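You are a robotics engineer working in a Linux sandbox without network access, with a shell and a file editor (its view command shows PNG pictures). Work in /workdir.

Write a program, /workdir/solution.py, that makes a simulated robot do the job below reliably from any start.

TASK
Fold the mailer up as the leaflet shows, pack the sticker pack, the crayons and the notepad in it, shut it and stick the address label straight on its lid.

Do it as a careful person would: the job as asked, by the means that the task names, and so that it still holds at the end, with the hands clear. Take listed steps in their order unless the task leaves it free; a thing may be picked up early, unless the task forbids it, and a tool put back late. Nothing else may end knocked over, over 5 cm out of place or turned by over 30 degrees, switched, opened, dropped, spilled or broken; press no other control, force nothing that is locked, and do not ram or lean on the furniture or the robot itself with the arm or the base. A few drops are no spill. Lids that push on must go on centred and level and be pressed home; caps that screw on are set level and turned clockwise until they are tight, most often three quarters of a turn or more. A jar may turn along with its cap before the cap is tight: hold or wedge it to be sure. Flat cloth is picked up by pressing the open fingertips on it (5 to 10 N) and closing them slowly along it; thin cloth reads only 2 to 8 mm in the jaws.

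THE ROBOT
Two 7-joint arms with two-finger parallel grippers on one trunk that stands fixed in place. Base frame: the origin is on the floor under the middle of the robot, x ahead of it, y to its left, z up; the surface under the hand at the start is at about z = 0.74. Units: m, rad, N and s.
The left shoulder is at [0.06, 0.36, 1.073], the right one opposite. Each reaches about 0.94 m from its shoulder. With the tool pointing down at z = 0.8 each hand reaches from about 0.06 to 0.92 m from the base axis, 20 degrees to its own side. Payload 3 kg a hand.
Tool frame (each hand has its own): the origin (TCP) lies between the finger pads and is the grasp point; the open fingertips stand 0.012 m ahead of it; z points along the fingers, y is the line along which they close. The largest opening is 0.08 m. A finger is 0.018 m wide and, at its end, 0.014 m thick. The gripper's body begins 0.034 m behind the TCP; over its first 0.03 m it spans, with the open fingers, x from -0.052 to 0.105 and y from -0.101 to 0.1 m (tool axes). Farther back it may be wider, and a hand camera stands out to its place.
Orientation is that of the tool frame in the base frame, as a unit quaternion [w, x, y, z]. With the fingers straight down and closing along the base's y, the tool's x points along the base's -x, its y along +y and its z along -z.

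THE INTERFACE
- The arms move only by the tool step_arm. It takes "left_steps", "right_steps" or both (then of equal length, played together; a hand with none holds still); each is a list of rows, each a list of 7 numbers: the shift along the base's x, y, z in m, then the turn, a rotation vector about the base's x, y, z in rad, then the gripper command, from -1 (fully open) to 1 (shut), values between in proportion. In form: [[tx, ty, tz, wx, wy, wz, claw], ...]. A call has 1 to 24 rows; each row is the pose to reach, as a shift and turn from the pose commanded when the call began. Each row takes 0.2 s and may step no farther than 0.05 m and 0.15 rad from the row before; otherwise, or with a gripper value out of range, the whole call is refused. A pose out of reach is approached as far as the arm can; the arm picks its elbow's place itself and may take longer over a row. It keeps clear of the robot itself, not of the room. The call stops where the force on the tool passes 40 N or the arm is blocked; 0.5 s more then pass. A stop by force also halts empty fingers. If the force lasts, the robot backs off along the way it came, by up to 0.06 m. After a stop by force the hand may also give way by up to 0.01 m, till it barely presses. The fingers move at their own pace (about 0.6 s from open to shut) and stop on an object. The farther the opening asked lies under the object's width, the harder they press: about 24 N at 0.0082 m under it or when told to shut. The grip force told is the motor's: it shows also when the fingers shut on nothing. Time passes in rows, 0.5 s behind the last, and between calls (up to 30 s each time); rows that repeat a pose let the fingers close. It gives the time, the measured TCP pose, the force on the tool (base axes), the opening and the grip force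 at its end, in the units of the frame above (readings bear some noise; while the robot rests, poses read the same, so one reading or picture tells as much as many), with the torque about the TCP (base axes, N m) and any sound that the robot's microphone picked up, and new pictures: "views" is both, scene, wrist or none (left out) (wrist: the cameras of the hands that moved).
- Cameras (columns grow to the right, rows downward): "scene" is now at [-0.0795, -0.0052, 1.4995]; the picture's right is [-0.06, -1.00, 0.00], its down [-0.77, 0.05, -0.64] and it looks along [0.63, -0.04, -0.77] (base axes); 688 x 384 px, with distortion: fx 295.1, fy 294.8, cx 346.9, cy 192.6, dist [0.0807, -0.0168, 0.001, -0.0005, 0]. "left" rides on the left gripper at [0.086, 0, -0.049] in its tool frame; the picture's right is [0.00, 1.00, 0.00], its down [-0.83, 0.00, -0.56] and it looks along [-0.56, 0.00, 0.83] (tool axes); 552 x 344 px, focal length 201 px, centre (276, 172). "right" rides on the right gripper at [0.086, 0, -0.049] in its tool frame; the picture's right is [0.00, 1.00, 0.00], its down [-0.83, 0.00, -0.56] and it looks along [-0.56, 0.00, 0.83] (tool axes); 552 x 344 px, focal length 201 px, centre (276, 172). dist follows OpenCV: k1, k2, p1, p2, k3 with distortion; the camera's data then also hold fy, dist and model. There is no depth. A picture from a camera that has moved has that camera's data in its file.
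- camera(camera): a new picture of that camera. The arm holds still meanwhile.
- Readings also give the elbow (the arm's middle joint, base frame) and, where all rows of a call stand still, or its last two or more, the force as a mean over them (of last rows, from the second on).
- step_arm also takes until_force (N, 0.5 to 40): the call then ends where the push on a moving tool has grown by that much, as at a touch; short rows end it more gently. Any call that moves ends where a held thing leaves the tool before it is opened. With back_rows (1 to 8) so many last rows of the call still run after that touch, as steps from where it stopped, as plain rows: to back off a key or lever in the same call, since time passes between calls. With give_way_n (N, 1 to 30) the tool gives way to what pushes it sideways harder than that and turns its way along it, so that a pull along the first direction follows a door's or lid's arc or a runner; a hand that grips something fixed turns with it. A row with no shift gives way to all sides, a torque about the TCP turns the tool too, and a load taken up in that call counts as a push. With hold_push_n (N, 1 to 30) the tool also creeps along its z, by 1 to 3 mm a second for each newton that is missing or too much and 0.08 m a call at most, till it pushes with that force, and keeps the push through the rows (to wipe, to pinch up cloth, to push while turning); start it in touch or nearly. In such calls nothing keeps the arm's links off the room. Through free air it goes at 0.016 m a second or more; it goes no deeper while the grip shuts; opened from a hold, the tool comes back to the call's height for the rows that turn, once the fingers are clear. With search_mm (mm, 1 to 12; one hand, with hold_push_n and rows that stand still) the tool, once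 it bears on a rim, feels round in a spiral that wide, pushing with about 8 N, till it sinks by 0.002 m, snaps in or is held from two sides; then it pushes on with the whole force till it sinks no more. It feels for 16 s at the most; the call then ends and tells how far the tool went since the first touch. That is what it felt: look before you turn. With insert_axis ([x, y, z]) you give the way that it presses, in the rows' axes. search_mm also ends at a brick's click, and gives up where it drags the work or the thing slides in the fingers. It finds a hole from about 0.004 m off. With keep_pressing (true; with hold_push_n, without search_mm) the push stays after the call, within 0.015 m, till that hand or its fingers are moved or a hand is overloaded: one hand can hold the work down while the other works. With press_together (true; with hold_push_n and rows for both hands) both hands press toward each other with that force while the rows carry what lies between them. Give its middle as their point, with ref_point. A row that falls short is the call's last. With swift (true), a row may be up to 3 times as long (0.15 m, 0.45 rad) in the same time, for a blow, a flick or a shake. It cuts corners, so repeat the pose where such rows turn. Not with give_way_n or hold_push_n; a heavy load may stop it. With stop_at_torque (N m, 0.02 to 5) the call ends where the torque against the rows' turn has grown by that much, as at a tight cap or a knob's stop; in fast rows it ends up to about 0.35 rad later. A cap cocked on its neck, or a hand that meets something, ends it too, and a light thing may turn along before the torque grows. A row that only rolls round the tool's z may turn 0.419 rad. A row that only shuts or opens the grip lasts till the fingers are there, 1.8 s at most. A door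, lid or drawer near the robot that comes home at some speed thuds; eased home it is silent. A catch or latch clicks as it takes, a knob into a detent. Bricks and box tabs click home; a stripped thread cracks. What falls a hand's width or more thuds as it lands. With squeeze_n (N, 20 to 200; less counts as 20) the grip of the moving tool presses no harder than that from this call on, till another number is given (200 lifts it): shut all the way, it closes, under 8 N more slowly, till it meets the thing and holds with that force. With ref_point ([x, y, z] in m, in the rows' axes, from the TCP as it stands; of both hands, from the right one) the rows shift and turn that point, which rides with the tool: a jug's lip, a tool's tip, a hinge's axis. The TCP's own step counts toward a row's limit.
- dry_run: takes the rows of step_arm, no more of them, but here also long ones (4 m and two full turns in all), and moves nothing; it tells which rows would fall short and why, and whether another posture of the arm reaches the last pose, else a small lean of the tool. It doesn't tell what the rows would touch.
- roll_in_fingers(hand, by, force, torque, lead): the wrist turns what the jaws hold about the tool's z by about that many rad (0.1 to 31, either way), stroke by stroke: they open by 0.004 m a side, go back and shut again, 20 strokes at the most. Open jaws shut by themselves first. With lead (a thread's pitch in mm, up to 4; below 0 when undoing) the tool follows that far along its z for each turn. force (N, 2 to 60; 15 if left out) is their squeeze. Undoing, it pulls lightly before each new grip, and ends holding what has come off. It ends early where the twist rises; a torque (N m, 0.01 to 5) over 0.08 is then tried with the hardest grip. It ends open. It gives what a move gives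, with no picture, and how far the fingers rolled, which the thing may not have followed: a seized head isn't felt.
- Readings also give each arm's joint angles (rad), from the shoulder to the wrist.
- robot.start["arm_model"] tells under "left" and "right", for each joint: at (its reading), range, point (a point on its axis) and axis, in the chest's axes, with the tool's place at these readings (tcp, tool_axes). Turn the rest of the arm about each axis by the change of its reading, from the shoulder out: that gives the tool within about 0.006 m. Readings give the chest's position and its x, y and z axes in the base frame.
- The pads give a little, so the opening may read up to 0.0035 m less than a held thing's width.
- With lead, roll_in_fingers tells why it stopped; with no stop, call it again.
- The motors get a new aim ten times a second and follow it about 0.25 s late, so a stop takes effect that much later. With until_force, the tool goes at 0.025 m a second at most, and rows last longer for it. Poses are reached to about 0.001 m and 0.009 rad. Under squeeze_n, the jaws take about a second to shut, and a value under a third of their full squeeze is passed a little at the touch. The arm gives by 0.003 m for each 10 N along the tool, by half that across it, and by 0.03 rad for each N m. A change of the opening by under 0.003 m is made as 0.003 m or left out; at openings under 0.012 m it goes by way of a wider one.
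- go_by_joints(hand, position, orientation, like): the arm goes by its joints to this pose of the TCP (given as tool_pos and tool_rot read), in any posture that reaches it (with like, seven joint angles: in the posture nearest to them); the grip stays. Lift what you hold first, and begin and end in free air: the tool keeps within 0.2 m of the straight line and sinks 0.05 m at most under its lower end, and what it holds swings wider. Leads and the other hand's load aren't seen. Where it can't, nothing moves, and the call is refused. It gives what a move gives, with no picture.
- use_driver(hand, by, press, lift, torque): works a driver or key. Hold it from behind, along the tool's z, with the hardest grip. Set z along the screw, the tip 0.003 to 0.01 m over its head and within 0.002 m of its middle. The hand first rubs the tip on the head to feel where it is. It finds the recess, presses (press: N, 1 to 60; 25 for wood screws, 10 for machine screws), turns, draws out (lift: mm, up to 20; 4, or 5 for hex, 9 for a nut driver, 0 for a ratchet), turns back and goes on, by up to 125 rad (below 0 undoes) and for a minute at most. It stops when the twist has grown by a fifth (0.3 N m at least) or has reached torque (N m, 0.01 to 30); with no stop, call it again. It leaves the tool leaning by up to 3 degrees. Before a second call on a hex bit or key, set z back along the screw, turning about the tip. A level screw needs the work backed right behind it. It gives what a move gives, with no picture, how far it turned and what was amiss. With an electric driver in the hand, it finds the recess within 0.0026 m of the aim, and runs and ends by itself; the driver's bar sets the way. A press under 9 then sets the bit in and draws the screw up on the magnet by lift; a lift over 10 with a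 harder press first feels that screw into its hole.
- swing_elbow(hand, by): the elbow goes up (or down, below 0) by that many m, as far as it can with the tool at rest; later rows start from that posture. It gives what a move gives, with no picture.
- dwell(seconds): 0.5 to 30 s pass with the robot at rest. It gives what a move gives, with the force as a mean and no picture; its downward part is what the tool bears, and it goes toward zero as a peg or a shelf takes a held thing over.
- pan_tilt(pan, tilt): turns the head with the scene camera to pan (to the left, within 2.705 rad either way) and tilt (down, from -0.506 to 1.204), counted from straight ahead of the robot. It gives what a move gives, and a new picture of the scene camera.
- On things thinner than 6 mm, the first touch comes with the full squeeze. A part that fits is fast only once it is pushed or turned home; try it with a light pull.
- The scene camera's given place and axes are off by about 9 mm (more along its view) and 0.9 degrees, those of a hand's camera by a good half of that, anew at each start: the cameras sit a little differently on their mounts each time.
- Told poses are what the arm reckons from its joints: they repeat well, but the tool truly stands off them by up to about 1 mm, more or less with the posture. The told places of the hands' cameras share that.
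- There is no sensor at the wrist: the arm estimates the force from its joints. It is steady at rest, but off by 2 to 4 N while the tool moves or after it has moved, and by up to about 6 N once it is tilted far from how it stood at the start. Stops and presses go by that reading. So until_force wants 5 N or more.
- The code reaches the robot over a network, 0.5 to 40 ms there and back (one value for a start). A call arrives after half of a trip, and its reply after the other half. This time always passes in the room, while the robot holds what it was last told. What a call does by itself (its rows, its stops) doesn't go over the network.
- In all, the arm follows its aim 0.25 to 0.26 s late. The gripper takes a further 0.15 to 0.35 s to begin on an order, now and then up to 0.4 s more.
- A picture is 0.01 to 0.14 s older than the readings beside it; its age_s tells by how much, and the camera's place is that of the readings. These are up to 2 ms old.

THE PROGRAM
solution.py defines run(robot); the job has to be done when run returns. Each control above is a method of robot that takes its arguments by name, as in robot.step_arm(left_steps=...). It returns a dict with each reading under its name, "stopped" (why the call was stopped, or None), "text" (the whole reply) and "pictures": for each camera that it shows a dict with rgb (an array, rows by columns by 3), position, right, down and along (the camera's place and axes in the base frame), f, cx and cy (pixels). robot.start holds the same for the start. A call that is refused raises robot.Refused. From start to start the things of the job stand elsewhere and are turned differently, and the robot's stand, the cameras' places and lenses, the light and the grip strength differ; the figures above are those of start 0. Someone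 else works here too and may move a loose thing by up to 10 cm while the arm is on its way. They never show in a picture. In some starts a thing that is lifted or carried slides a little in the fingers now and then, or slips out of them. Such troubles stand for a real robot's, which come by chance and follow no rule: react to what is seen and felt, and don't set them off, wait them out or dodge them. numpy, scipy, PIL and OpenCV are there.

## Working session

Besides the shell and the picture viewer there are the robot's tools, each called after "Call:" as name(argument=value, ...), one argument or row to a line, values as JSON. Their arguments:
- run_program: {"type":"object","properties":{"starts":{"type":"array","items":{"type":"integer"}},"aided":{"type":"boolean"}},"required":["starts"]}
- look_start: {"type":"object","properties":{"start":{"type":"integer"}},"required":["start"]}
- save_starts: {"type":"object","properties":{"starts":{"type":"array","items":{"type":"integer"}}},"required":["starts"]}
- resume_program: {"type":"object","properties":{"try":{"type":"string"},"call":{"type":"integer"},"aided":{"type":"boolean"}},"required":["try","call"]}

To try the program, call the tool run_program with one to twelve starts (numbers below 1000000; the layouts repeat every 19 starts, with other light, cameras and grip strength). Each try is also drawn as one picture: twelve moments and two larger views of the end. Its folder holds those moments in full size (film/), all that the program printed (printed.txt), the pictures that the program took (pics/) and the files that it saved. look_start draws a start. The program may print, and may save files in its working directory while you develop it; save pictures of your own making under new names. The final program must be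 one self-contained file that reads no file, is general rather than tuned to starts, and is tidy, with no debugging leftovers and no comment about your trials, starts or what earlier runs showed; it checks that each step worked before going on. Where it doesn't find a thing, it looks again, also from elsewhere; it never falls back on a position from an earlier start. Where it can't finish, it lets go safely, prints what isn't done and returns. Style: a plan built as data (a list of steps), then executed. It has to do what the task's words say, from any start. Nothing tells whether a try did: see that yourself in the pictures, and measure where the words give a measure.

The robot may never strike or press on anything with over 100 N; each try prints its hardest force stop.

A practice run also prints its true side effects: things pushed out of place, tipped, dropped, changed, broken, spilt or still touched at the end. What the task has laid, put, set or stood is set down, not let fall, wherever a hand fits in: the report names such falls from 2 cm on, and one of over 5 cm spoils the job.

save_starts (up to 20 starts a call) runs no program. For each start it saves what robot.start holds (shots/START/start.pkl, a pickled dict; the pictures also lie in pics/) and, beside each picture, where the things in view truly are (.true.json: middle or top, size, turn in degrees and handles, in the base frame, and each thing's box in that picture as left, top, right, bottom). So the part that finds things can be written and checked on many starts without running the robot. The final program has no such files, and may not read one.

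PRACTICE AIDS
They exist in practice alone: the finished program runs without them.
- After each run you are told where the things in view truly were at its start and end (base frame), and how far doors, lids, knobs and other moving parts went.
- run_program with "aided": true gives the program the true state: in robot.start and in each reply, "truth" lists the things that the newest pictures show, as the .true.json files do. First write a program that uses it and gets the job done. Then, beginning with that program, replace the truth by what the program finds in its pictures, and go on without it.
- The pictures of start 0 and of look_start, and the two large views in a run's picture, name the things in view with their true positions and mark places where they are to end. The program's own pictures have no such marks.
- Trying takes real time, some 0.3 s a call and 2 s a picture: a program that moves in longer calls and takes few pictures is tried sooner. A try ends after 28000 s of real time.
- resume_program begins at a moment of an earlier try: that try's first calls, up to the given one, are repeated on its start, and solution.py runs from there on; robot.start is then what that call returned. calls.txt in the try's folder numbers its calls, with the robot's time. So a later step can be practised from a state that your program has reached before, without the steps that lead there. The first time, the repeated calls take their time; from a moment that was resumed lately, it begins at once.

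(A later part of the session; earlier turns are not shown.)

```bash
cd /workdir && cat src/f_plan.py && cat harness.py && cat build.sh && cat ed.py && cat vt.py
```

```text
    # -- troubles

    def back_off(self):
        """Takes the hands clear of everything, with whatever they still carry, and looks at the mailer afresh."""
        arms = self.arms
        for hand in [hand for hand in self.loads if hand == "left" and arms.opening(hand) < ITEMS[self.loads[hand][0]].size[0] - 6]:
            del self.loads[hand]
        for hand in self.free_hands():
            if arms.tip(hand)[2] < TABLE + 0.19:
                if hand not in self.loads and arms.aim[hand].gap < 30:
                    arms.grip(hand, 30, may_stop=True)
                arms.go(hand, drawn_back(arms.aim[hand], 90), pace=20, may_stop=True)
        if self.holder:
            self.let_go()
        self.park()
        if self.room:
            self.locate(*self.unsure)

    def put_down(self):
        """Sets what the hands carry back where they took it."""
        for hand, (_, pose) in self.loads.items():
            self.arms.go(hand, raised(pose, 80), raised(pose, 1), pace=20, may_stop=True)
            self.arms.grip(hand, pose.gap + 24)
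            self.arms.go(hand, drawn_back(self.arms.aim[hand], 80))


# ---------------------------------------------------------------- the plan

Step = namedtuple("Step", "what action check")
TRIES = 3


def call(method, *arguments):
    return lambda job: method(job, *arguments)


PLAN = [
    Step("find the things on the table", Job.survey, None),
    Step("lift the lid off the table", Job.start_back_wall, call(Job.require, {"back wall": 14})),
    Step("fold up the front wall", Job.raise_front_wall, call(Job.require, {"front wall": 66})),
    Step("fold up the back wall", Job.raise_back_wall, call(Job.require, {"back wall": 74})),
    *[Step(f"fold in the {hand} ears", call(Job.fold_ears, hand), call(Job.require, {hand + " back ear": 66, hand + " front ear": 66}))
      for hand in ("right", "left")],
    *[Step(f"roll the {hand} side over the ears", call(Job.fold_side, hand), call(Job.require, {hand + " outer wall": 78}))
      for hand in ("left", "right")],
    Step("stand the box clear of the tray", Job.make_room_to_pack, Job.locate),
    *[Step(f"pack the {name}", call(Job.pack, name, x, floor), call(Job.require_packed, name))
      for name, x, floor in (("sticker pack", 40, CARD), ("crayons", -40, CARD), ("notepad", 40, CARD + 17))],
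    Step("stand the box clear for shutting", Job.make_room_to_shut, None),
    *[Step(f"fold in the {hand} wing", call(Job.fold_wing, hand), call(Job.require, {hand + " lid wing": 78})) for hand in HANDS],
    Step("crease the tuck flap", Job.crease_flap, call(Job.require, {"tuck flap": 45})),
    Step("shut the lid", Job.shut_lid, call(Job.require, {"lid": 84})),
    Step("stick the label on the lid", Job.stick_label, None),
    Step("press the label down", Job.smooth_label, Job.require_label),
]


def execute(job, plan):
    """Runs the steps in order, each with its check, and gives those that are left undone."""
    for number, step in enumerate(plan):
        for job.attempt in range(TRIES):
            try:
                if job.attempt:
                    job.back_off()
                step.action(job)
                if step.check:
                    step.check(job)
                break
            except (Trouble, job.robot.Refused) as trouble:
                print(f"{step.what}: {trouble}")
        else:
            return plan[number:]
    return []


def run(robot):
    job = Job(robot)
    undone = execute(job, PLAN)
    for ending in (job.back_off, job.put_down) if undone else ():
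        try:
            ending()
        except (Trouble, robot.Refused) as trouble:
            print(f"letting go: {trouble}")
    print("Not done: " + "; ".join(step.what for step in undone) if undone else "The mailer is packed, shut and labelled.")


# ================================================================ PRACTICE HARNESS
import pickle, zlib, base64, time, traceback
_f=lambda v:','.join(f'{x:.0f}' for x in v)
_ab=lambda n:''.join(w[0] for w in n.split()).upper()+('n' if 'inner' in n else '')
class Counting:
    def __init__(s,robot,job,n): s._r=robot; s.n=n; s._job=job; s.start=robot.start; s.Refused=robot.Refused
    def __getattr__(s,k):
        f=getattr(s._r,k)
        def g(**a):
            try: r=f(**a)
            except s._r.Refused as e: s._job.log('REFUSED',k,str(e)[:300]); raise
            s.n+=1; s._job.logcall(k,a,r); return r
        return g
class Logged(Job):
    soft=True; watch={}; stepno=0; busy=False
    KEEP=('gains','unsure','mounts','bends','edge','items','label','mailer','holder','lean','loads')
    def __init__(s,robot,state=None):
        s.logf=open('log.txt','w'); s.fullf=open('full.txt','w'); s.T={}; s.fresh={}; s.t=0
        st=pickle.loads(zlib.decompress(base64.b64decode(state))) if state else None
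        c=Counting(robot,s,st['n'] if st else 0)
        if st: c.start={**st['start'],**{k:v for k,v in robot.start.items()}}
        Job.__init__(s,c)
        if st:
            un=lambda v:Frame(*v[1:]) if isinstance(v,tuple) and len(v) and isinstance(v[0],str) and v[0]=='F' else Pose(*v[1:]) if isinstance(v,tuple) and len(v) and isinstance(v[0],str) and v[0]=='P' else {k:un(x) for k,x in v.items()} if isinstance(v,dict) else tuple(map(un,v)) if isinstance(v,tuple) else v
            for k,v in st['job'].items(): setattr(s,k,un(v))
            s.arms.aim=un(st['aim']); s.room=Room.__new__(Room); s.room.gaps=[g.astype(float) for g in st['gaps']]
    def dump(s,name):
        pk=lambda v:('F',v.origin.tolist(),v.yaw,v.side) if isinstance(v,Frame) else ('P',*v) if isinstance(v,Pose) else {k:pk(x) for k,x in v.items()} if isinstance(v,dict) else tuple(map(pk,v)) if isinstance(v,tuple) else v
        if s.room: open(name,'wb').write(zlib.compress(pickle.dumps(dict(n=s.robot.n,job={k:pk(getattr(s,k)) for k in s.KEEP if hasattr(s,k)},aim=pk(s.arms.aim),gaps=[np.clip(g,-120,120).astype(np.int8) for g in s.room.gaps],start={k:v for k,v in s.robot.start.items() if k not in('pictures','truth')}))))
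    def log(s,*a): print(*a,file=s.logf,flush=True); print(*a,file=s.fullf,flush=True)
    def state(s,r):
        m=s.mailer; o=[]
        for h in HANDS:
            ax=Rotation.from_quat(np.roll(r[h+'_tool_rot'],-1)).as_matrix()
            o.append(f"{h[0]} {_f(m.local(np.array(r[h+'_tool_pos'])+ax[:,2]*.012))} F {_f(np.array(r[h+'_wrist_force'])@m.axes)} o{1000*r[h+'_opening']:.1f}"+(f" g{r[h+'_grip_force']:.0f}" if r[h+'_grip_force']>2 else ''))
        return ' | '.join(o)
    def logcall(s,k,a,r):
        T=r.get('truth') or []
        if isinstance(T,dict): T=T.get('things',T)
        if k=='camera':
            for t in T: s.T[t['name']]=s.fresh[t['name']]=t
        if k in('camera','dry_run') or 'left_tool_pos' not in r: return
        s.t=r['time']; t=r.get('text','')
        extra=[l for l in t.split('\n') if l.strip() and not l.startswith(('time','left_','right_','chest','head pan','stopped','stops so far')) and 'joints allow' not in l and 'icture' not in l]
        if k in('swing_elbow','go_by_joints','pan_tilt'): extra=[]
        fr=sys._getframe(2); names=[]
        while fr and len(names)<2:
            if 'Job' in fr.f_code.co_qualname or 'Bench' in fr.f_code.co_qualname: names.append(f'{fr.f_code.co_name}:{fr.f_lineno}')
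            fr=fr.f_back
        line=f"{s.robot.n} t={s.t:.0f} {'' if k=='step_arm' else k+' '}{names[0] if names else ''} {s.state(r)} {(r.get('stopped') or '')[:90]} {' '.join(extra)[:160]}"
        big=max(np.linalg.norm(r[h+'_wrist_force']) for h in HANDS)>30
        if extra or r.get('stopped') or big: s.log(line)
        else: print(line,file=s.fullf,flush=True)
        print('      q',*[np.round(r[h+'_joint angles'],1) for h in HANDS],file=s.fullf)
        if k=='step_arm' and not s.busy and (cams:=next((s.watch[w] for w in (s.stepno,*[n.split(':')[0] for n in names]) if w in s.watch),None)):
            s.busy=True; s.fresh={}
            for c in cams: s.robot.camera(camera=c)
            print('      #',s.robot.n,s.truth(),file=s.fullf,flush=True); s.busy=False
    def truth(s):
        o=[]; F=s.mailer
        if 'mailer' in s.fresh:
            m=s.fresh['mailer']; F=Frame([*m['centre'][:2],.74],m['yaw']); o.append(f"M[{_f(s.mailer.local(m['centre']))} y{wrap(m['yaw']-s.mailer.yaw):.1f} t{m['tilt']}]")
        if 'mailer back wall' not in s.fresh:
            for n in ('mailer lid','mailer left back ear','mailer right back ear'):
                if n in s.fresh and 'pivot' in s.fresh[n]:
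                    p=F.local(s.fresh[n]['pivot']); o.append(f"bw~{np.degrees(np.arctan2(p[2]-1.5,p[1]-59)):.0f}"); break
        for n,t in sorted(s.fresh.items()):
            if 'now' in t and abs(t['now'])>2 and not (s.stepno>8 and abs(t['now']-90)<4 and 'lid' not in n and 'tuck' not in n): o.append(f"{_ab(n[7:])}={t['now']:.0f}")
            elif n in (*ITEMS,'address label') and 'centre' in t and (np.abs(F.local(t['centre'])[:2])<(130,100)).all(): o.append(f"{n[:4]}[{_f(F.local(t['centre']))} y{wrap(t.get('yaw',0)-F.yaw,180):.0f} t{t.get('tilt')}]")
        return ' '.join(o)
    def look(s,*c): s.fresh={}; return Job.look(s,*c)
    def _match(s,*a):
        r=Job._match(s,*a); s.shares.append(round(float(r[2]),2)); return r
    def locate(s,*g):
        s.shares=[]
        try: Job.locate(s,*g)
        except Trouble as e:
            s.log('  LOCATE FAILED',e,s.shares,s.truth())
            if not(s.soft and 'mailer' in s.fresh and 'clearly' in str(e)): raise
            m=s.fresh['mailer']; s.mailer=Frame([*m['centre'][:2],.74],m['yaw']); s.bends.update({n[7:]:t['now'] for n,t in s.fresh.items() if 'now' in t})
        s.log(f"  #{s.robot.n} t={s.t:.0f} at {s.mailer.origin[0]:.3f},{s.mailer.origin[1]:.3f},{wrap(s.mailer.yaw+90):.0f} {s.shares}",' '.join(f'{_ab(n)}:{s.bends[n]:.0f}' for n in dict.fromkeys([*g,'back wall','lid','base']) if s.bends.get(n)),'||',s.truth())
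    def require(s,names):
        try: Job.require(s,names)
        except Trouble as e:
            tr=[s.fresh.get('mailer '+n,{}).get('now') for n in names]
            if not(s.soft and 'only' in str(e) and all(v is not None and v>=least for v,least in zip(tr,names.values()))): raise
            s.log('  FALSE ALARM',e); s.bends.update(zip(names,tr))
    def require_packed(s,name):
        try: Job.require_packed(s,name)
        except Trouble as e:
            t=s.fresh.get(name)
            if not(s.soft and 'in the box' in str(e) and t and (np.abs(s.mailer.local(t['centre'])[:2])<(75,45)).all()): raise
            s.log('  FALSE ALARM',e); s.arms.go("left", s.item_grip(s.mailer, (-260, -50, 120), WIDEST)); s.locate()
    def seek_item(s,name,views=()):
        Job.seek_item(s,name,views); t=s.T.get(name)
        if t and s.stepno: s.log(f"  {name} err {_f(s.items[name].local(t['centre']))} y{wrap(t['yaw']-90-s.items[name].yaw,180):.0f}")
    def seek_label(s,views=()):
        Job.seek_label(s,views); t=s.T.get('address label')
        if t: s.log(f"  label err {np.round(s.label.local(t['centre']),1)} y{wrap(t['yaw']-s.label.yaw,180):.1f}")
import sys
def practise(robot,first=0,last=99,state=None,watch={},soft=True,tries=2,plan=None):
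    global TRIES
    TRIES=tries; job=Logged(robot,state); job.watch=watch; job.soft=soft
    def marked(k,step):
        def action(j):
            j.stepno=k; j.log(f'== {k} {step.what} (call {j.robot.n}, t={j.t:.0f}{", AGAIN" if j.attempt else ""})')
            if not j.attempt: j.dump(f'state{k:02d}.pkl')
            guard(step.action,j)
        def guard(f,j):
            try: f(j)
            except Trouble as e: j.log('  TROUBLE',e); raise
        def check(j):
            if step.check:
                j.dump(f'state{k:02d}c.pkl'); guard(step.check,j)
        return step._replace(action=action,check=check)
    try: undone=execute(job,[marked(k,p) for k,p in enumerate(plan or PLAN)][first:last+1])
    except Exception: job.log(traceback.format_exc()); raise
    job.log('END',f'call {job.robot.n} t={job.t:.0f}',[u.what for u in undone][:1]); job.dump('stateEND.pkl')
    return job
#!/bin/bash
# build.sh                      -> final program
# build.sh 'python args' [state.pkl] -> practice build: practise(robot, args)
cd /workdir; cat src/[a-f]_*.py > solution.py
if [ -n "$1" ]; then
  python3 - "$1" "$2" <<'PY'
import sys,re,base64
src=open('solution.py').read()
h=open('harness.py').read()
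# let the plan's steps dispatch to the logging subclass
src=src.replace("return lambda job: method(job, *arguments)","return lambda job: getattr(job, method.__name__)(*arguments)").replace(", Job.locate)",", call(Job.locate))")
st=repr(base64.b64encode(open(sys.argv[2],'rb').read()).decode()) if sys.argv[2] else 'None'
extra=open('probe.py').read() if 'plan=' in sys.argv[1] else ''
open('solution.py','w').write(src+h+extra+f"\nSTATE={st}\ndef run(robot):\n    practise(robot,state=STATE,{sys.argv[1]})\n")
if sys.argv[2]:
    import pickle,zlib; print('resume at call',pickle.loads(zlib.decompress(open(sys.argv[2],'rb').read()))['n'])
PY
fi
python3 -m py_compile solution.py && wc -l solution.py
A,B,C,D,E,F=('src/'+n for n in('a_core.py','b_model.py','c_eyes.py','d_bench.py','e_job.py','f_plan.py'))
def sub(f,a,b,n=1):
    s=open(f).read(); assert s.count(a)>=1,(f,a); assert n==0 or s.count(a)==n,(f,a,s.count(a)); open(f,'w').write(s.replace(a,b))
exec(open('offline.py').read())
import time,os,viz
def pics_of(run):
    run=run if run.startswith('runs/') else glob.glob(f'runs/{run}*')[0]
    calls=[int(l.split()[0]) for l in open(run+'/calls.txt') if l.split()[-1] in('camera','pan_tilt')]
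    files=[f for f in sorted(glob.glob(run+'/pics/*.png'),key=lambda f:int(os.path.basename(f).split('_')[0])) if not os.path.basename(f).startswith('000')]
    return list(zip(calls[len(calls)-len(files):],files))
def views_of(run,first=1,last=9999,mounts=None,cams=CAMERAS,gains=None):
    out=[]; G=gains or {c:white_balance(viz.loadpic(next(f for n,f in pics_of(run) if c in os.path.basename(f))[:-4])) for c in cams}
    for n,f in pics_of(run):
        c=os.path.basename(f)[:-4].split('_')[1]
        if first<=n<=last and c in cams: v=View(c,viz.loadpic(f[:-4]),(mounts or {}).get(c,np.zeros(6)),G[c]); v.n=n; out.append(v)
    return out
def draw(views,frame,bends,cols=4,scale=1,out='tmp/a.png',extra=None):
    ims=[]
    for v in views:
        S=3; im=cv2.resize(np.clip(v.rgb,0,255).astype(np.uint8)[:,:,::-1],None,fx=S,fy=S,interpolation=cv2.INTER_CUBIC)
        P=lambda p:tuple(int(x) for x in np.clip((p+.5)*S-.5,-9999,9999))
        if frame:
            o=Outline(v,frame,bends,3); px=v.project(place_points(frame,fold(bends),o.numbers,o.points))
            for p,d in zip(px,o.offsets): cv2.circle(im,P(p),2,(0,160,0) if abs(d)<1.2 else (255,0,0),-1)
        for p in (v.project(np.array(extra)) if extra is not None else ()): cv2.circle(im,P(p),3,(0,0,255),-1)
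        if v.camera=='scene':
            c=np.array(P(v.project(frame.world((0,60,60)) if frame else np.array([.5,0,.74])))); c=np.clip(c-(414,258),0,None); im=im[c[1]:c[1]+516,c[0]:c[0]+828]
        else: im=im[::-1,::-1]
        ims.append(cv2.resize(im,(int(552*scale),int(344*scale)),interpolation=cv2.INTER_AREA))
    while len(ims)%cols: ims.append(np.zeros_like(ims[0]))
    cv2.imwrite(out,np.vstack([np.hstack(ims[i:i+cols]) for i in range(0,len(ims),cols)]))
import pickle,zlib
def state(run,name):
    st=pickle.loads(zlib.decompress(open(f'runs/{run}/state{name}.pkl','rb').read())); j=st['job']; j['mailer']=Frame(*j['mailer'][1:]); return j
```

```bash
cd /workdir && cat tmp/clamp.py; echo ------; cat tmp/s.py; echo -----; cat tmp/s1.py; echo ----; cat offline.py; echo ----; cat model.py; echo; cat lg.sh fl.sh crop.py; ls runs | tail -5; nproc
```

```text
exec(open('offline.py').read())
d=Dry(0); G=64
for lid,flap,along,up in [(56,58,51.3,9),(56,70,51.3,9),(56,85,51.3,8),(56,100,51.3,6),(57,113,48,0),(61,113,42,0),(65,112,37,0),(69,109,32,0),(72,105,27,0)]:
    b={'lid':lid,'tuck flap':flap}; front=d.on_panel('tuck flap',(0,231.7+along,0),b); hinge=d.on_panel('lid',(0,117.1,0),b); run=turn((1,0,0),lid)[:,2]
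    o=front-hinge; r=o@run-np.sqrt(G*G+up*up-(o@o-(o@run)**2)); c=hinge+r*run-front
    lean=np.degrees(np.arctan2(c[2],c[1])+np.arctan2(up,G)); y=turn((1,0,0),lean)[:,1]; q=hinge+r*run
    print(lid,flap,f'r {r:.1f} lean {lean:.1f}','front tip',np.round((q-G*y)[1:]),'outer corner',np.round((q-(G+14)*y)[1:]),'flap tip',np.round(d.on_panel('tuck flap',(0,283,0),b)[1:]))
------
# dry run of the late steps only, from a given place: s.py start x y yaw first last
DRY=1
exec(open('offline.py').read())
first,last=map(int,sys.argv[1:3])
for spec in sys.argv[3:]:
    s,x,y,yaw=map(float,spec.split(','))
    d=Dry(int(s)); d.survey(); d.mailer=Frame((x,y,TABLE),yaw-90)
    d.bends={'back wall':90,'front wall':90,'lid':2,**side_bends('left',LATCHED),**side_bends('right',LATCHED),**{f'{h} {e} ear':90 for h in HANDS for e in('front','back')}}
    if first>14: d.bends.update({'left lid wing':88,'right lid wing':88})
    if first>16: d.bends.update({'lid':90,'tuck flap':90})
    d.park(); d.fake.worst={}; t0=d.fake.t
    # the wing that is being pushed, and the lid that is being lowered, move along
    d.hide=('left lid wing','right lid wing') if first<15 else ('left lid wing','right lid wing','lid','tuck flap')
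    try: d.play(PLAN[first:last+1],first)
    except Trouble as t: print('TROUBLE',t)
    print('==',spec,f'{d.fake.t-t0:.0f}s'); print('\n'.join('   '+l for l in d.fake.report(dict(reach=8,arms=25,table=8,room=10,mailer=10,elbow=130))))
-----
DRY=1
exec(open('offline.py').read())
first,last=map(int,sys.argv[1:3]); s,x,y,yaw=map(float,sys.argv[3].split(',')); hand=sys.argv[4]
d=Dry(int(s)); d.survey(); d.mailer=Frame((x,y,TABLE),yaw-90); f=d.fake
d.bends={'back wall':90,'front wall':90,'lid':2,**side_bends('left',LATCHED),**side_bends('right',LATCHED),**{f'{h} {e} ear':90 for h in HANDS for e in('front','back')}}
if first>14: d.bends.update({'left lid wing':88,'right lid wing':88})
if first>16: d.bends.update({'lid':90,'tuck flap':90})
d.park(); d.hide=('left lid wing','right lid wing') if first<15 else ('left lid wing','right lid wing','lid','tuck flap')
for name in ('step_arm','go_by_joints','swing_elbow'):
    def w(_f=getattr(f,name),_n=name,**k):
        q0=f.arm[hand].q.copy(); f.worst={}; r=_f(**k)
        if np.abs(q0-f.arm[hand].q).max()>.02:
            print(f.tag,_n[:4],np.round(f.arm[hand].q,1),f'sw {f.chains[hand].swing(f.arm[hand].q):.0f} ey {r[hand+"_elbow"][1]:.2f}',np.round(d.mailer.local(f.p[hand])),' '.join(f.report(dict(reach=8,arms=25,table=8,room=10,mailer=10,elbow=130))))
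        return r
    setattr(f,name,w)
d.play(PLAN[first:last+1],first)
----
import sys,json,glob,pickle,zlib; sys.path.insert(0,'/workdir')
import model
exec(''.join(open(f).read() for f in ['src/a_core.py','src/b_model.py']+sorted(glob.glob('src/[c-f]_*.py'))))
EDGE=[.29,.44,.29,.34,.29,.24,.34,.34,.34,.29,.34,.34,.34,.39,.29,.24,.29,.29,.39]
WALL=[.72,.82,.78,.77,.71,.64,.72,.69,.65,.73,.69,.68,.66,.86,.75,.64,.68,.66,.71]
def layout(s):
    T={t['name']:t for f in glob.glob(f'shots/{s}/pics/*.true.json') for t in json.load(open(f))['things']}
    st,lb=T['sticker pack'],T['address label']
    tray=('tray',np.array([*st['centre'][:2],.751]),turn(UP,st['yaw']),np.array([.08,.12,.011]))
    R=turn(UP,lb['yaw']); fd=('feeder',np.array([*lb['centre'][:2],.7775])+R[:,1]*.029,R,np.array([.06,.072,.0385]))
    leaf=('leaflet',np.array([EDGE[s]+.47,-.05,.89]),np.eye(3),np.array([.03,.25,.15]))
    wall=('wall',np.array([.3,WALL[s]+.05,1.]),np.eye(3),np.array([2,.05,1.]))
    return T,[tray,fd,leaf,wall]
def panel_boxes(frame,bends):
    out=[]; P=fold(bends)
    for n,p in PANELS.items():
        A,b=P[n]; L=[(p.outline.min(0),p.outline.max(0))]; g=np.sign(p.pivot[0])
        if 'wing' in n: L=[((87,165),(136,210)),((87,143),(122,218)),((87,125),(104,226))]
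        if 'ear' in n: e=np.sign(p.pivot[1]); L=[((95,62*e),(150,102*e)),((95,62*e),(130,114*e))]
        for lo,hi in L:
            lo,hi=(np.array(v,float)*(g if len(L)>1 else 1,1) for v in (lo,hi))
            out.append(('m '+n,frame.world(A@np.array([*(lo+hi)/2,1.5])+b),frame.axes@A,np.array([*abs(hi-lo)/2,1.5])/1000))
    return out
class TrueRoom(Room):
    def __init__(s,obst,edge):
        cells=s.CORNER+s.CELL*np.stack(np.mgrid[:230,:400],-1); occ=[]
        for n,c,R,h in obst[:3]: occ.append((np.abs((cells-c[:2])@R[:2,:2])<h[:2]).all(-1))
        s.gaps=[1000*s.CELL*(distance_transform_edt(~o)-distance_transform_edt(o)) for o in (occ[0]|occ[1]|occ[2],occ[1]|occ[2],occ[2])]
class Dry(Job):
    def __init__(s,start):
        s.no=start; s.T,obst=layout(start); s.fake=model.Fake(start,obst); s.fake.edge=EDGE[start]; s.obst=obst
        Job.__init__(s,s.fake); s.fake.chains=s.arms.chains; s.edge=EDGE[start]; m=s.T['mailer']; s.mailer=Frame([*m['centre'][:2],.74],m['yaw'])
        s.hide=(); s.fake.extra=lambda:[b for b in panel_boxes(s.mailer,s.bends) if b[0][2:] not in s.hide]; s.places=[]; s.op=''
        for name in ('slide','take_hold','carry','let_go','fold_back_ear','fold_front_ear','raise_side','square_back_wall','roll_side','pick_item','locate'):
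            def wrapped(*a,_f=getattr(s,name),_n=name,**k):
                old=s.fake.tag; s.fake.tag=s.op+'>'+_n
                if _n in('slide','carry'): s.places.append(f'{a[0].origin[0]:.2f},{a[0].origin[1]:.2f},{wrap(a[0].yaw+90):.0f}'); extra=s.fake.extra; s.fake.extra=None
                r=_f(*a,**k); s.fake.tag=old
                if _n in('slide','carry'): s.fake.extra=extra
                if _n=='slide': s.mailer=a[0]
                if _n=='fold_back_ear' and s.bends['back wall']<86: s.bends['back wall']=72
                return r
            setattr(s,name,wrapped)
    def look(s,*c): return []
    def approach(s,routes,**o): s.arms.move(routes,**o)
    def locate(s,*g): s.park()
    def seek_item(s,name,views=()): t=s.T[name]; s.items[name]=Frame([*t['centre'][:2],t['centre'][2]+t['size'][2]/2],t['yaw']-90)
    def seek_label(s,views=()): t=s.T['address label']; s.label=Frame(t['centre'],t['yaw'])
    def require_packed(s,name): s.arms.go("left", s.item_grip(s.mailer, (-260, -50, 120), WIDEST)); s.locate()
    def require_label(s): s.locate()
    def survey(s):
        s.retire({h:s.lookout(h,0) for h in HANDS}); square=Frame(s.mailer.origin,-90)
        for at,camera in (((140,-70,240),-60),((140,30,180),10)): s.arms.move({h:[square.of(h).pose(at,attitude(camera),WIDEST)] for h in HANDS},rest=2)
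        for n in ITEMS: s.seek_item(n)
        s.seek_label(); s.room=TrueRoom(s.obst,s.edge)
        for f in glob.glob(f'runs/05[2-9]_start{s.no}/state01.pkl')+glob.glob(f'runs/05[45]_start{s.no}/stateEND.pkl')+glob.glob(f'runs/06*_start{s.no}/state01.pkl'): s.room.gaps=[g.astype(float) for g in pickle.loads(zlib.decompress(open(f,'rb').read()))['gaps']]
    def play(s,plan,first=0):
        for k,step in enumerate(plan,first):
            s.op=s.fake.tag=f'{k}'; (s.survey if k==0 else lambda:step.action(s))()
            if step.check: step.check(s)
PLAN=[p._replace(check=call(lambda j,n=p.what[9:]:j.require_packed(n))) if p.what.startswith('pack') else p._replace(check=lambda j:j.locate()) if p.check in (Job.locate,Job.require_label) else p for p in PLAN] if globals().get('DRY') else PLAN
def swung(pose,deg,h='right'):
    """joints for pose with the elbow swung outward by about deg"""
    a=model.Arm(h); q,e=a.ik(pose.place,pose.axes,np.array(ELBOWS_UP),100)
    def ang(q):
        P=a.fk(q)[2]; u=P[4]-P[1]; u/=np.linalg.norm(u); up=UP-u*u[2]; up/=np.linalg.norm(up); out=np.cross(u,up)*SIDE[h]
        return np.degrees(np.arctan2((P[3]-P[1])@out,(P[3]-P[1])@up))
    for i in range(400):
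        d=deg-ang(q)
        if abs(d)<.5: break
        t,T,P,A=a.fk(q); J=np.vstack([np.cross(A,t-P).T,A.T]); n=np.linalg.svd(J)[2][-1]
        n*=np.sign((ang(q+1e-3*n)-ang(q))*d); q,e=a.ik(pose.place,pose.axes,q+n*min(.05,abs(d)/100),3)
    return q,a.fk(q)[2][3]
----
"""Offline stand-in for the robot: kinematics and clearances only."""
import numpy as np, pickle
from scipy.spatial.transform import Rotation as Rot
START=pickle.load(open('/workdir/shots/0/start.pkl','rb'))
CH=np.array([0,0,1.073])
def rodr(a,t):
    K=np.array([[0,-a[2],a[1]],[a[2],0,-a[0]],[-a[1],a[0],0]]); return np.eye(3)+np.sin(t)*K+(1-np.cos(t))*K@K
class Arm:
    def __init__(s,h):
        m=START['arm_model'][h]; s.h=h
        s.q0=np.array(m['at']); s.lim=np.array(m['range']); s.P=np.array(m['point'])+CH
        s.A=np.array(m['axis']); s.A/=np.linalg.norm(s.A,axis=1)[:,None]
        s.t=np.array(m['tcp'])+CH; s.T=Rot.from_matrix(np.array(m['tool_axes']).T).as_matrix(); s.q=s.q0.copy()
    def fk(s,q):
        R=np.eye(3); d=np.zeros(3); P=[];A=[]
        for i in range(7):
            p=R@s.P[i]+d; a=R@s.A[i]; P.append(p);A.append(a)
            Q=rodr(a,q[i]-s.q0[i]); R=Q@R; d=Q@(d-p)+p
        return R@s.t+d,R@s.T,np.array(P),np.array(A)
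    def ik(s,p,R,q=None,n=40):
        q=(s.q if q is None else q).copy()
        for it in range(n):
            t,T,P,A=s.fk(q); e=np.r_[p-t,0.3*Rot.from_matrix(R@T.T).as_rotvec()]
            J=np.vstack([np.cross(A,t-P).T,0.3*A.T])
            lo=q-s.lim[:,0]; hi=s.lim[:,1]-q
            push=np.clip(0.25-lo,0,1)-np.clip(0.25-hi,0,1)
            if np.linalg.norm(e)<2e-4 and it>=3: break
            w=np.ones(7)
            for k in range(3):
                Jw=J*w; Ji=Jw.T@np.linalg.inv(Jw@Jw.T+1e-5*np.eye(6))
                dq=w*(Ji@e)+(w*((np.eye(7)-Ji@Jw)@(push*0.4)) if it<6 else 0)
                bad=((q+dq<s.lim[:,0])|(q+dq>s.lim[:,1]))&(w>0)&(np.minimum(lo,hi)<1e-3)
                if not bad.any(): break
                w[bad]=0
            m=np.abs(dq).max()
            q=np.clip(q+dq*min(1,0.25/max(m,1e-9)),s.lim[:,0],s.lim[:,1])
        t,T,P,A=s.fk(q)
        return q,np.linalg.norm(np.r_[p-t,0.3*Rot.from_matrix(R@T.T).as_rotvec()])
    def capsules(s):
        t,T,P,A=s.fk(s.q); z=T[:,2]; tip=t+0.012*z
        y5=A[5]*(1 if s.h=='right' else -1); w=P[4]; f=A[4]*np.sign(A[4]@(w-P[3]))
        e5=w-0.384*f; j7=tip-0.219*z
        return [('upper',P[0],P[2],.075),('elbow',P[3]-.06*A[3],P[3]+.06*A[3],.062),('fore',e5,w-.22*f,.062),
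                ('bar',w-.2*f+.04*y5,w+.09*y5,.04),('cap',w+.07*y5,w,.05),('l6',w,j7,.048),('j7',tip-.19*z,tip-.258*z,.045),('l7',tip-.155*z,tip-.16*z,.05)]
def hand_boxes(w):
    """(name, centre, half) in the tool frame, m"""
    B=[('slab',(0,0,-46),(20,104,12)),('slab',(0,0,-88),(30,104,30)),('box',(-40,0,-73),(12,17,23)),('cam',(97,0,-73),(20,21,22)),('strut',(42,0,-98),(14,6,8)),('strut',(68,0,-86),(14,6,8))]
    for g in (1,-1): B+=[('finger',(0,g*(w/2+7),2),(9,7,10)),('finger',(0,g*(w/2+12),-21),(9,12,13))]
    return [(n,np.array(c)/1000,np.array(h)/1000) for n,c,h in B]
def box_points(c,h):
    g=[np.linspace(-a,a,max(2,int(2*a/0.012)+1)) for a in h]
    P=np.stack(np.meshgrid(*g,indexing='ij'),-1).reshape(-1,3); return c+P[(np.abs(np.abs(P)-h)<1e-9).sum(1)>=1]
_cache={}
def hand_points(w):
    k=int(round(w/4))*4
    if k not in _cache:
        L=[(n,box_points(c,h)) for n,c,h in hand_boxes(k)]
        _cache[k]=(np.vstack([p for n,p in L]),np.concatenate([[n]*len(p) for n,p in L]))
    return _cache[k]
def sd_box(P,c,h):
    d=np.abs(P-c)-h; return np.linalg.norm(np.maximum(d,0),axis=-1)+np.minimum(d.max(-1),0)
def sd_cap(P,a,b,r):
    u=b-a; t=np.clip((P-a)@u/(u@u),0,1); return np.linalg.norm(P-a-t[:,None]*u,axis=1)-r
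class Fake:
    class Refused(Exception): pass
    def __init__(s,start=0,obstacles=()):
        st=pickle.load(open(f'/workdir/shots/{start}/start.pkl','rb')); s.start=st
        s.arm={h:Arm(h) for h in ('left','right')}; s.w={h:80 for h in s.arm}; s.p={};s.R={}
        for h,a in s.arm.items():
            a.q=np.array(st[h+'_joint angles']); s.p[h],s.R[h]=a.fk(a.q)[:2]
        s.obst=list(obstacles)+[('stand',np.array([-.03,0,.64]),np.eye(3),np.array([.2,.6,.1]))]
        s.t=0; s.worst={}; s.tag=''; s.extra=None; s.trace=[]
    def cloud(s,h):
        P,n=hand_points(s.w[h]); P=P@s.R[h].T+s.p[h]; r=np.zeros(len(P)); caps=s.arm[h].capsules()
        C=np.vstack([np.linspace(a,b,6) for _,a,b,_ in caps])
        return np.vstack([P,C]),np.r_[r,np.repeat([c[3] for c in caps],6)],np.r_[n,np.repeat([c[0] for c in caps],6)],caps
    def note(s,kind,v,what):
        k=(s.tag,kind)
        if k not in s.worst or v<s.worst[k][0]: s.worst[k]=(v,what)
    def check(s,moved):
        C={h:s.cloud(h) for h in s.arm}
        P,r,n,_=C['left']; Q=(P-s.p['right'])@s.R['right']
        for name,d in [(m,sd_box(Q,c,h)) for m,c,h in hand_boxes(s.w['right'])]+[(m,sd_cap(P,a,b,q)) for m,a,b,q in C['right'][3]]:
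            i=np.argmin(d-r); s.note('arms',1000*(d-r)[i],f'{n[i]}/{name}')
        for h in moved:
            P,r,n,_=C[h]; body=n!='finger'
            on=P[:,0]>s.edge; z=np.where(on&body,P[:,2]-r-.74,1); i=np.argmin(z); s.note('table',1000*z[i],f'{h[0]} {n[i]}')
            for name,c,R,half in s.obst+(s.extra() if s.extra else []):
                d=sd_box((P-c)@R,0,half)-r
                if name.startswith('m ') and not s.tag.endswith('>J'): d=np.where(body,d,1)
                if name=='stand': d=np.where((n=='upper'),1,d)
                i=np.argmin(d); s.note('mailer' if name.startswith('m ') else 'room',1000*d[i],f'{h[0]} {n[i]}/{name}')
    edge=0.24
    def reply(s):
        r={'stopped':None,'text':'','time':round(s.t,1),'pictures':{}}
        for h in s.arm:
            r[h+'_tool_pos']=s.p[h].copy(); r[h+'_tool_rot']=np.roll(Rot.from_matrix(s.R[h]).as_quat(),1)
            r[h+'_wrist_force']=np.zeros(3); r[h+'_opening']=max(3,s.w[h]+(10 if round(s.w[h],3) in(40,36) else 0))/1000; r[h+'_joint angles']=s.arm[h].q.copy(); r[h+'_elbow']=s.arm[h].fk(s.arm[h].q)[2][3]
        return r
    def step_arm(s,left_steps=None,right_steps=None,**k):
        rows={h:r for h,r in (('left',left_steps),('right',right_steps)) if r}; base={h:(s.p[h],s.R[h]) for h in rows}
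        for i in range(len(next(iter(rows.values())))):
            change=False
            for h,r in rows.items():
                if i and r[i]==r[i-1]: continue
                change=True
                s.p[h]=base[h][0]+r[i][:3]; s.R[h]=Rot.from_rotvec(r[i][3:6]).as_matrix()@base[h][1]; s.w[h]=(1-r[i][6])*40
                a=s.arm[h]; a.q,e=a.ik(s.p[h],s.R[h]); m=np.minimum(a.q-a.lim[:,0],a.lim[:,1]-a.q)
                s.note('reach',np.degrees(m.min()) if e<1e-3 else -1000*e,f'{h[0]} j{m.argmin()+1}')
            if change: s.check(rows); s.note('elbow',640-1000*s.arm['left'].fk(s.arm['left'].q)[2][3][1],'')
            s.t+=.2
        s.t+=.5; return {**s.reply(),'text':'heard: click, click' if k.get('squeeze_n')==20 else ''}
    def go_by_joints(s,hand,position,orientation,like=None):
        a=s.arm[hand]; p=np.array(position); R=Rot.from_quat(np.roll(orientation,-1)).as_matrix()
        q,e=a.ik(p,R,np.array(like),200); q0=a.q.copy()
        for t in np.linspace(0,1,14)[1:]:
            a.q=q0+(q-q0)*t; s.p[hand],s.R[hand]=a.fk(a.q)[:2]; s.check([hand])
        s.p[hand],s.R[hand]=p,R; s.t+=3; return s.reply()
    def swing_elbow(s,hand,by):
        a=s.arm[hand]; c=s.chains[hand]
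        if abs(c.swing(a.q))>10: a.q=swung(a,c,10*np.sign(c.swing(a.q)))
        s.t+=2; s.swings=getattr(s,'swings',0)+1; return s.reply()
    def dwell(s,seconds): s.t+=seconds; return s.reply()
    def report(s,limits=dict(reach=3,arms=15,table=6,room=10,mailer=3,elbow=160),everything=False):
        out=[]
        for tag in dict.fromkeys(k[0] for k in s.worst):
            L=[f'{k[1]} {v[0]:.0f} ({v[1]})' for k,v in s.worst.items() if k[0]==tag and (everything or v[0]<limits[k[1]])]
            if L: out.append(f'{tag}: '+', '.join(L))
        return out
def swung(a,c,deg):
    q=a.q.copy(); p,R=a.fk(q)[:2]
    for i in range(200):
        d=deg-c.swing(q)
        if abs(d)<.7: break
        t,T,P,A=a.fk(q); n=np.linalg.svd(np.vstack([np.cross(A,t-P).T,A.T]))[2][-1]
        n*=np.sign((c.swing(q+1e-3*n)-c.swing(q))*d); q2=q+n*.03
        if np.any((q2<a.lim[:,0]+.03)|(q2>a.lim[:,1]-.03)): break
        q=q2
    return a.ik(p,R,q)[0]

#!/bin/bash
# lg.sh run [fromstep] : summary logs of all starts of a run
for d in /workdir/runs/$1*; do echo "#### $(basename $d)"; sed -n "/^== ${2:-0} /,\$p" $d/log.txt | grep -v '^  File\|^    \|^Trace' | sed 's/ (the readin.*//; s/the force on the tool passed its limit/force/; s/a move was stopped: //; s/The microphone picked up//' | cut -c1-${3:-200}; done
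#!/bin/bash
# fl.sh rundir [fromstep] [width]: full log, compact
sed -n "/^== ${2:-13} /,\$p" /workdir/runs/$1*/full.txt | grep -v '^      q' | sed -E 's/ (cray|note|stic)\[[^]]*\]//g; s/ [LR](IWn|WT)=[0-9]+//g; s/ \(the readin.*//' | awk '/^      #/{sub(/^ +# [0-9]+/,""); if($0!=last) printf "  ##%s",$0; last=$0; next}{printf "\n%s",$0}' | cut -c1-${3:-230}; echo
"""crop.py run first last cams cols [x y w h scale]"""
import sys,glob,os,cv2,numpy as np
run=glob.glob(f'/workdir/runs/{sys.argv[1]}*')[0]; a,b=map(int,sys.argv[2:4]); cams=sys.argv[4].split(','); cols=int(sys.argv[5])
box=list(map(float,sys.argv[6:11])) or [250,110,200,170,2]
calls=[int(l.split()[0]) for l in open(run+'/calls.txt') if l.split()[-1] in('camera','pan_tilt')]
files=[f for f in sorted(glob.glob(run+'/pics/*.png'),key=lambda f:int(os.path.basename(f).split('_')[0])) if not os.path.basename(f).startswith('000')]
ims=[]; x,y,w,h=map(int,box[:4]); W,H=int(w*box[4]),int(h*box[4])
for n,f in zip(calls[::-1],files[::-1]):
    c=os.path.basename(f)[:-4].split('_')[1]
    if a<=n<=b and c in cams:
        im=cv2.imread(f); im=im[y:y+h,x:x+w] if c=='scene' else im[::-1,::-1]
        im=np.ascontiguousarray(cv2.resize(im,(W,H),interpolation=cv2.INTER_CUBIC)); cv2.putText(im,f'{n}',(3,16),0,.6,(0,0,255),2); ims.insert(0,im)
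while len(ims)%cols: ims.append(np.zeros_like(ims[0]))
cv2.imwrite('/workdir/tmp/a.png',np.vstack([np.hstack(ims[i:i+cols]) for i in range(0,len(ims),cols)]))
057_start0
058_start0
059_start0
060_start0
061_start0
2
```

```bash
cd /workdir && ./fl.sh 061 15 210 | head -40; ./fl.sh 059 15 210 | head -50; python3 crop.py 061 430 470 scene 5 250 70 200 200 1.6
```

```text
== 15 crease the tuck flap (call 426, t=578)
427 t=580 approach:804 l -178,-9,258 F 0,1,-2 o64.8 | r 328,-54,200 F 0,1,0 o79.7  
428 t=582 approach:804 l -25,28,247 F -1,0,1 o49.6 | r 328,-54,200 F 1,1,0 o79.7  
432 t=583 hold_lid:1247 l -26,28,197 F 1,-0,2 o49.6 | r 328,-54,200 F 0,1,0 o79.7    ## M[-0,1,1 y0.3 t0] LLW=84 L=10 RLW=83
434 t=584 hold_lid:1248 l -26,28,197 F 1,-0,2 o2.8 g24 | r 328,-54,200 F 1,1,1 o79.7    ## M[-0,-0,1 y0.3 t0] LLW=84 L=12 RLW=83
436 t=585 hold_lid:1250 l -26,29,197 F -1,-1,7 o2.8 g24 | r 328,-54,200 F 1,1,0 o79.7  
438 t=587 crease_flap:1281 l -25,44,194 F 1,0,1 o2.8 g24 | r 328,-54,200 F 1,1,0 o79.7    ## M[0,40,3 y0.3 t2] LLW=84 L=17 RLW=83 TF=12
440 t=588 crease_flap:1282 l -26,45,194 F -0,1,0 o66.3 | r 328,-54,200 F 1,1,0 o79.7    ## M[-2,39,1 y1.3 t0] LLW=84 L=10 RLW=83
442 t=590 crease_flap:1283 l -26,68,187 F -0,-1,0 o66.3 | r 329,-54,200 F 1,1,1 o79.7  
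444 t=590 crease_flap:1283 l -25,76,185 F 0,-0,-1 o66.3 | r 328,-54,200 F 2,1,0 o79.7  
446 t=595 crease_flap:1284 l -23,59,144 F -6,-3,33 o70.4 g11 | r 329,-54,201 F 2,1,0 o79.7    ## M[-1,43,20 y1.3 t19] LLW=86 L=36 RLW=84 TF=54
448 t=598 crease_flap:1285 l -25,56,232 F 0,0,-0 o66.3 | r 329,-54,200 F 1,2,-0 o79.7    ## M[-2,40,1 y1.3 t0] LLW=84 L=22 RLW=83 TF=22
450 t=600 crease_flap:1286 l -161,11,249 F -2,0,-0 o73.5 | r 329,-54,200 F 1,1,-0 o79.7  
452 t=601 crease_flap:1286 l -297,-35,266 F 0,1,-1 o76.3 | r 329,-54,200 F 2,2,-0 o79.7    ## M[-2,40,1 y1.3 t0] LLW=84 RLW=83 TF=22
454 t=603 crease_flap:1286 l -331,-47,270 F 0,-1,-0 o80.0 | r 329,-54,200 F 1,1,-1 o79.7  
456 t=604 retire:723 l -330,-46,201 F 0,0,0 o80.0 | r 330,-54,200 F 1,1,-2 o79.7  
457 t=605 go_by_joints retire:725 l -331,-46,201 F -0,1,0 o80.0 | r 330,-54,200 F 0,1,-2 o79.7  
  #460 t=605 at 0.515,0.001,1 [0.96] TF:64 BW:89 L:22 || M[-1,-1,1 y0.6 t0] LLW=84 RLW=83
== 16 shut the lid (call 460, t=605)
461 t=607 approach:804 l -330,-82,201 F -0,-0,1 o80.0 | r 269,-39,185 F 2,-1,0 o76.6    ## M[-1,-1,1 y0.6 t0] bw~89 LLW=84 L=22 RLW=83 TF=22
463 t=608 approach:804 l -330,-82,201 F -0,1,0 o80.0 | r 210,19,171 F -0,-1,-0 o73.8    ## M[-1,-1,1 y0.6 t0] LLW=84 L=22 RLW=83 TF=22
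465 t=610 approach:804 l -331,-82,201 F -1,0,0 o80.0 | r 150,78,157 F 1,-1,-2 o70.7  
467 t=610 swing_elbow approach:804 l -331,-82,201 F -1,-1,-0 o80.0 | r 150,78,158 F 1,-1,-1 o70.7  
471 t=612 shut_lid:1305 l -330,-82,201 F 0,-1,-0 o80.0 | r -0,78,137 F 1,-0,-2 o70.7  
473 t=615 shut_lid:1306 l -331,-82,200 F -0,-1,-1 o80.0 | r -1,41,105 F 2,-1,-2 o80.0 stopped in row 15 (right hand): the force on the tool passed its limit at 44 N  ## M[-2,-7,1 y0.6 t0] LLW=85 L=34 RLW=83 TF=
  TROUBLE a move was stopped: stopped in row 15 (right hand): the force on the tool passed its limit at 44 N
END call 474 t=615 ['shut the lid']


== 15 lower the lid (call 426, t=578)
427 t=580 approach:803 l -193,-9,259 F -1,-1,-1 o64.8 | r 329,-54,200 F 2,1,-1 o79.7  
428 t=581 approach:803 l -54,28,247 F -0,0,0 o49.6 | r 330,-53,200 F 3,0,-1 o79.7  
432 t=582 hold_lid:1248 l -55,28,197 F -0,0,-0 o49.6 | r 329,-54,200 F 2,0,-1 o79.7  
433 t=584 hold_lid:1249 l -55,29,197 F -1,1,1 o2.8 g24 | r 329,-54,200 F 2,0,-1 o79.7  
434 t=585 hold_lid:1251 l -55,29,197 F -1,-0,6 o2.8 g24 | r 329,-54,200 F 2,1,-0 o79.7  
435 t=590 lower_lid:1277 l -54,-57,139 F -1,-2,6 o2.8 g24 | r 329,-54,200 F 2,1,-1 o79.7  
436 t=591 lower_lid:1279 l -55,-56,139 F -1,-2,6 o2.8 g23 | r 249,-4,173 F 1,0,-2 o76.6  
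437 t=593 lower_lid:1279 l -54,-56,139 F -0,-2,6 o2.8 g24 | r 170,45,147 F 0,0,-0 o73.8  
438 t=596 lower_lid:1279 l -55,-56,138 F -1,-2,6 o2.8 g24 | r -0,39,75 F 1,-0,-2 o70.7  
439 t=597 lower_lid:1280 l -55,-56,138 F -0,-2,5 o2.8 g24 | r -0,34,72 F 1,1,-0 o70.7  
440 t=598 lower_lid:1281 l -55,-56,138 F -2,-0,4 o49.9 | r -0,34,72 F 0,2,1 o71.0  
441 t=599 lower_lid:1282 l -55,-82,173 F -1,1,1 o49.9 | r -0,34,72 F 1,1,1 o71.0  
== 16 shut the lid (call 441, t=599)
442 t=600 shut_lid:1298 l -33,-63,180 F -1,-1,2 o28.8 | r -0,34,72 F 0,1,1 o71.0    ## M[1,1,1 y0.4 t0] LLW=88 L=58 RLW=88 TF=-6
445 t=602 shut_lid:1298 l -12,-44,187 F -1,1,1 o7.4 | r -0,34,72 F 0,1,1 o71.0  
448 t=603 shut_lid:1298 l -5,-57,157 F -0,0,1 o0.0 g18 | r -0,34,72 F 1,1,1 o71.0  
451 t=608 shut_lid:1299 l 4,-56,74 F -0,-0,3 o0.0 g17 | r -1,34,71 F 0,0,-2 o70.7    ## M[2,1,1 y1.4 t0] LLW=89 L=87 RLW=89
454 t=610 shut_lid:1301 l 5,-68,64 F -7,-6,27 o0.0 g18 | r -1,33,59 F 0,-1,-1 o70.7    ## M[2,-1,12 y1.4 t10] LLW=89 L=88 RLW=89 TF=15
457 t=611 shut_lid:1302 l 5,-67,64 F -6,-4,27 o0.0 g18 | r -0,34,52 F 1,-0,2 o71.0    ## M[3,-1,11 y1.4 t10] LLW=89 L=88 RLW=89 TF=15
460 t=613 shut_lid:1305 l 5,-91,100 F -1,2,2 o0.0 g18 | r -0,34,51 F 1,-1,-0 o70.7    ## M[3,1,1 y1.4 t0] LLW=89 L=77 RLW=89 TF=4
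463 t=615 shut_lid:1307 l -10,-37,83 F -2,-0,2 o0.0 g18 | r -0,34,51 F 1,-1,-0 o70.7    ## M[3,1,1 y1.4 t0] LLW=89 L=81 RLW=89 TF=2
466 t=617 shut_lid:1308 l -11,-37,83 F -2,1,2 o0.0 g17 | r 160,53,171 F 0,-0,-3 o70.7  
469 t=621 shut_lid:1309 l -10,-37,67 F -6,-2,17 o0.0 g18 | r 160,53,172 F 0,-0,-2 o70.7    ## M[3,1,1 y1.4 t0] LLW=89 L=88 RLW=89
472 t=622 shut_lid:1310 l -11,-37,146 F -0,1,-0 o0.0 g18 | r 160,53,171 F 1,-0,-2 o70.7    ## M[3,-1,1 y1.4 t0] LLW=88 L=56 RLW=88
475 t=626 go_by_joints retire:720 l -380,-46,250 F -1,-1,1 o0.0 g18 | r 160,54,171 F -1,-1,-2 o70.7  
476 t=628 go_by_joints retire:720 l -380,-46,250 F -1,-0,-0 o0.0 g18 | r 380,-54,250 F 0,1,1 o70.7  
477 t=630 retire:722 l -331,-46,200 F -1,-0,-0 o79.7 | r 329,-54,200 F 2,1,-1 o79.7    ## M[3,-1,1 y1.4 t0] LLW=88 RLW=88
  #482 t=630 at 0.474,-0.002,2 [0.93] L:57 BW:90 || M[-0,-1,1 y-0.4 t0] LLW=88 RLW=88
  TROUBLE the lid stands at only 57 degrees
END call 482 t=630 ['shut the lid']
```

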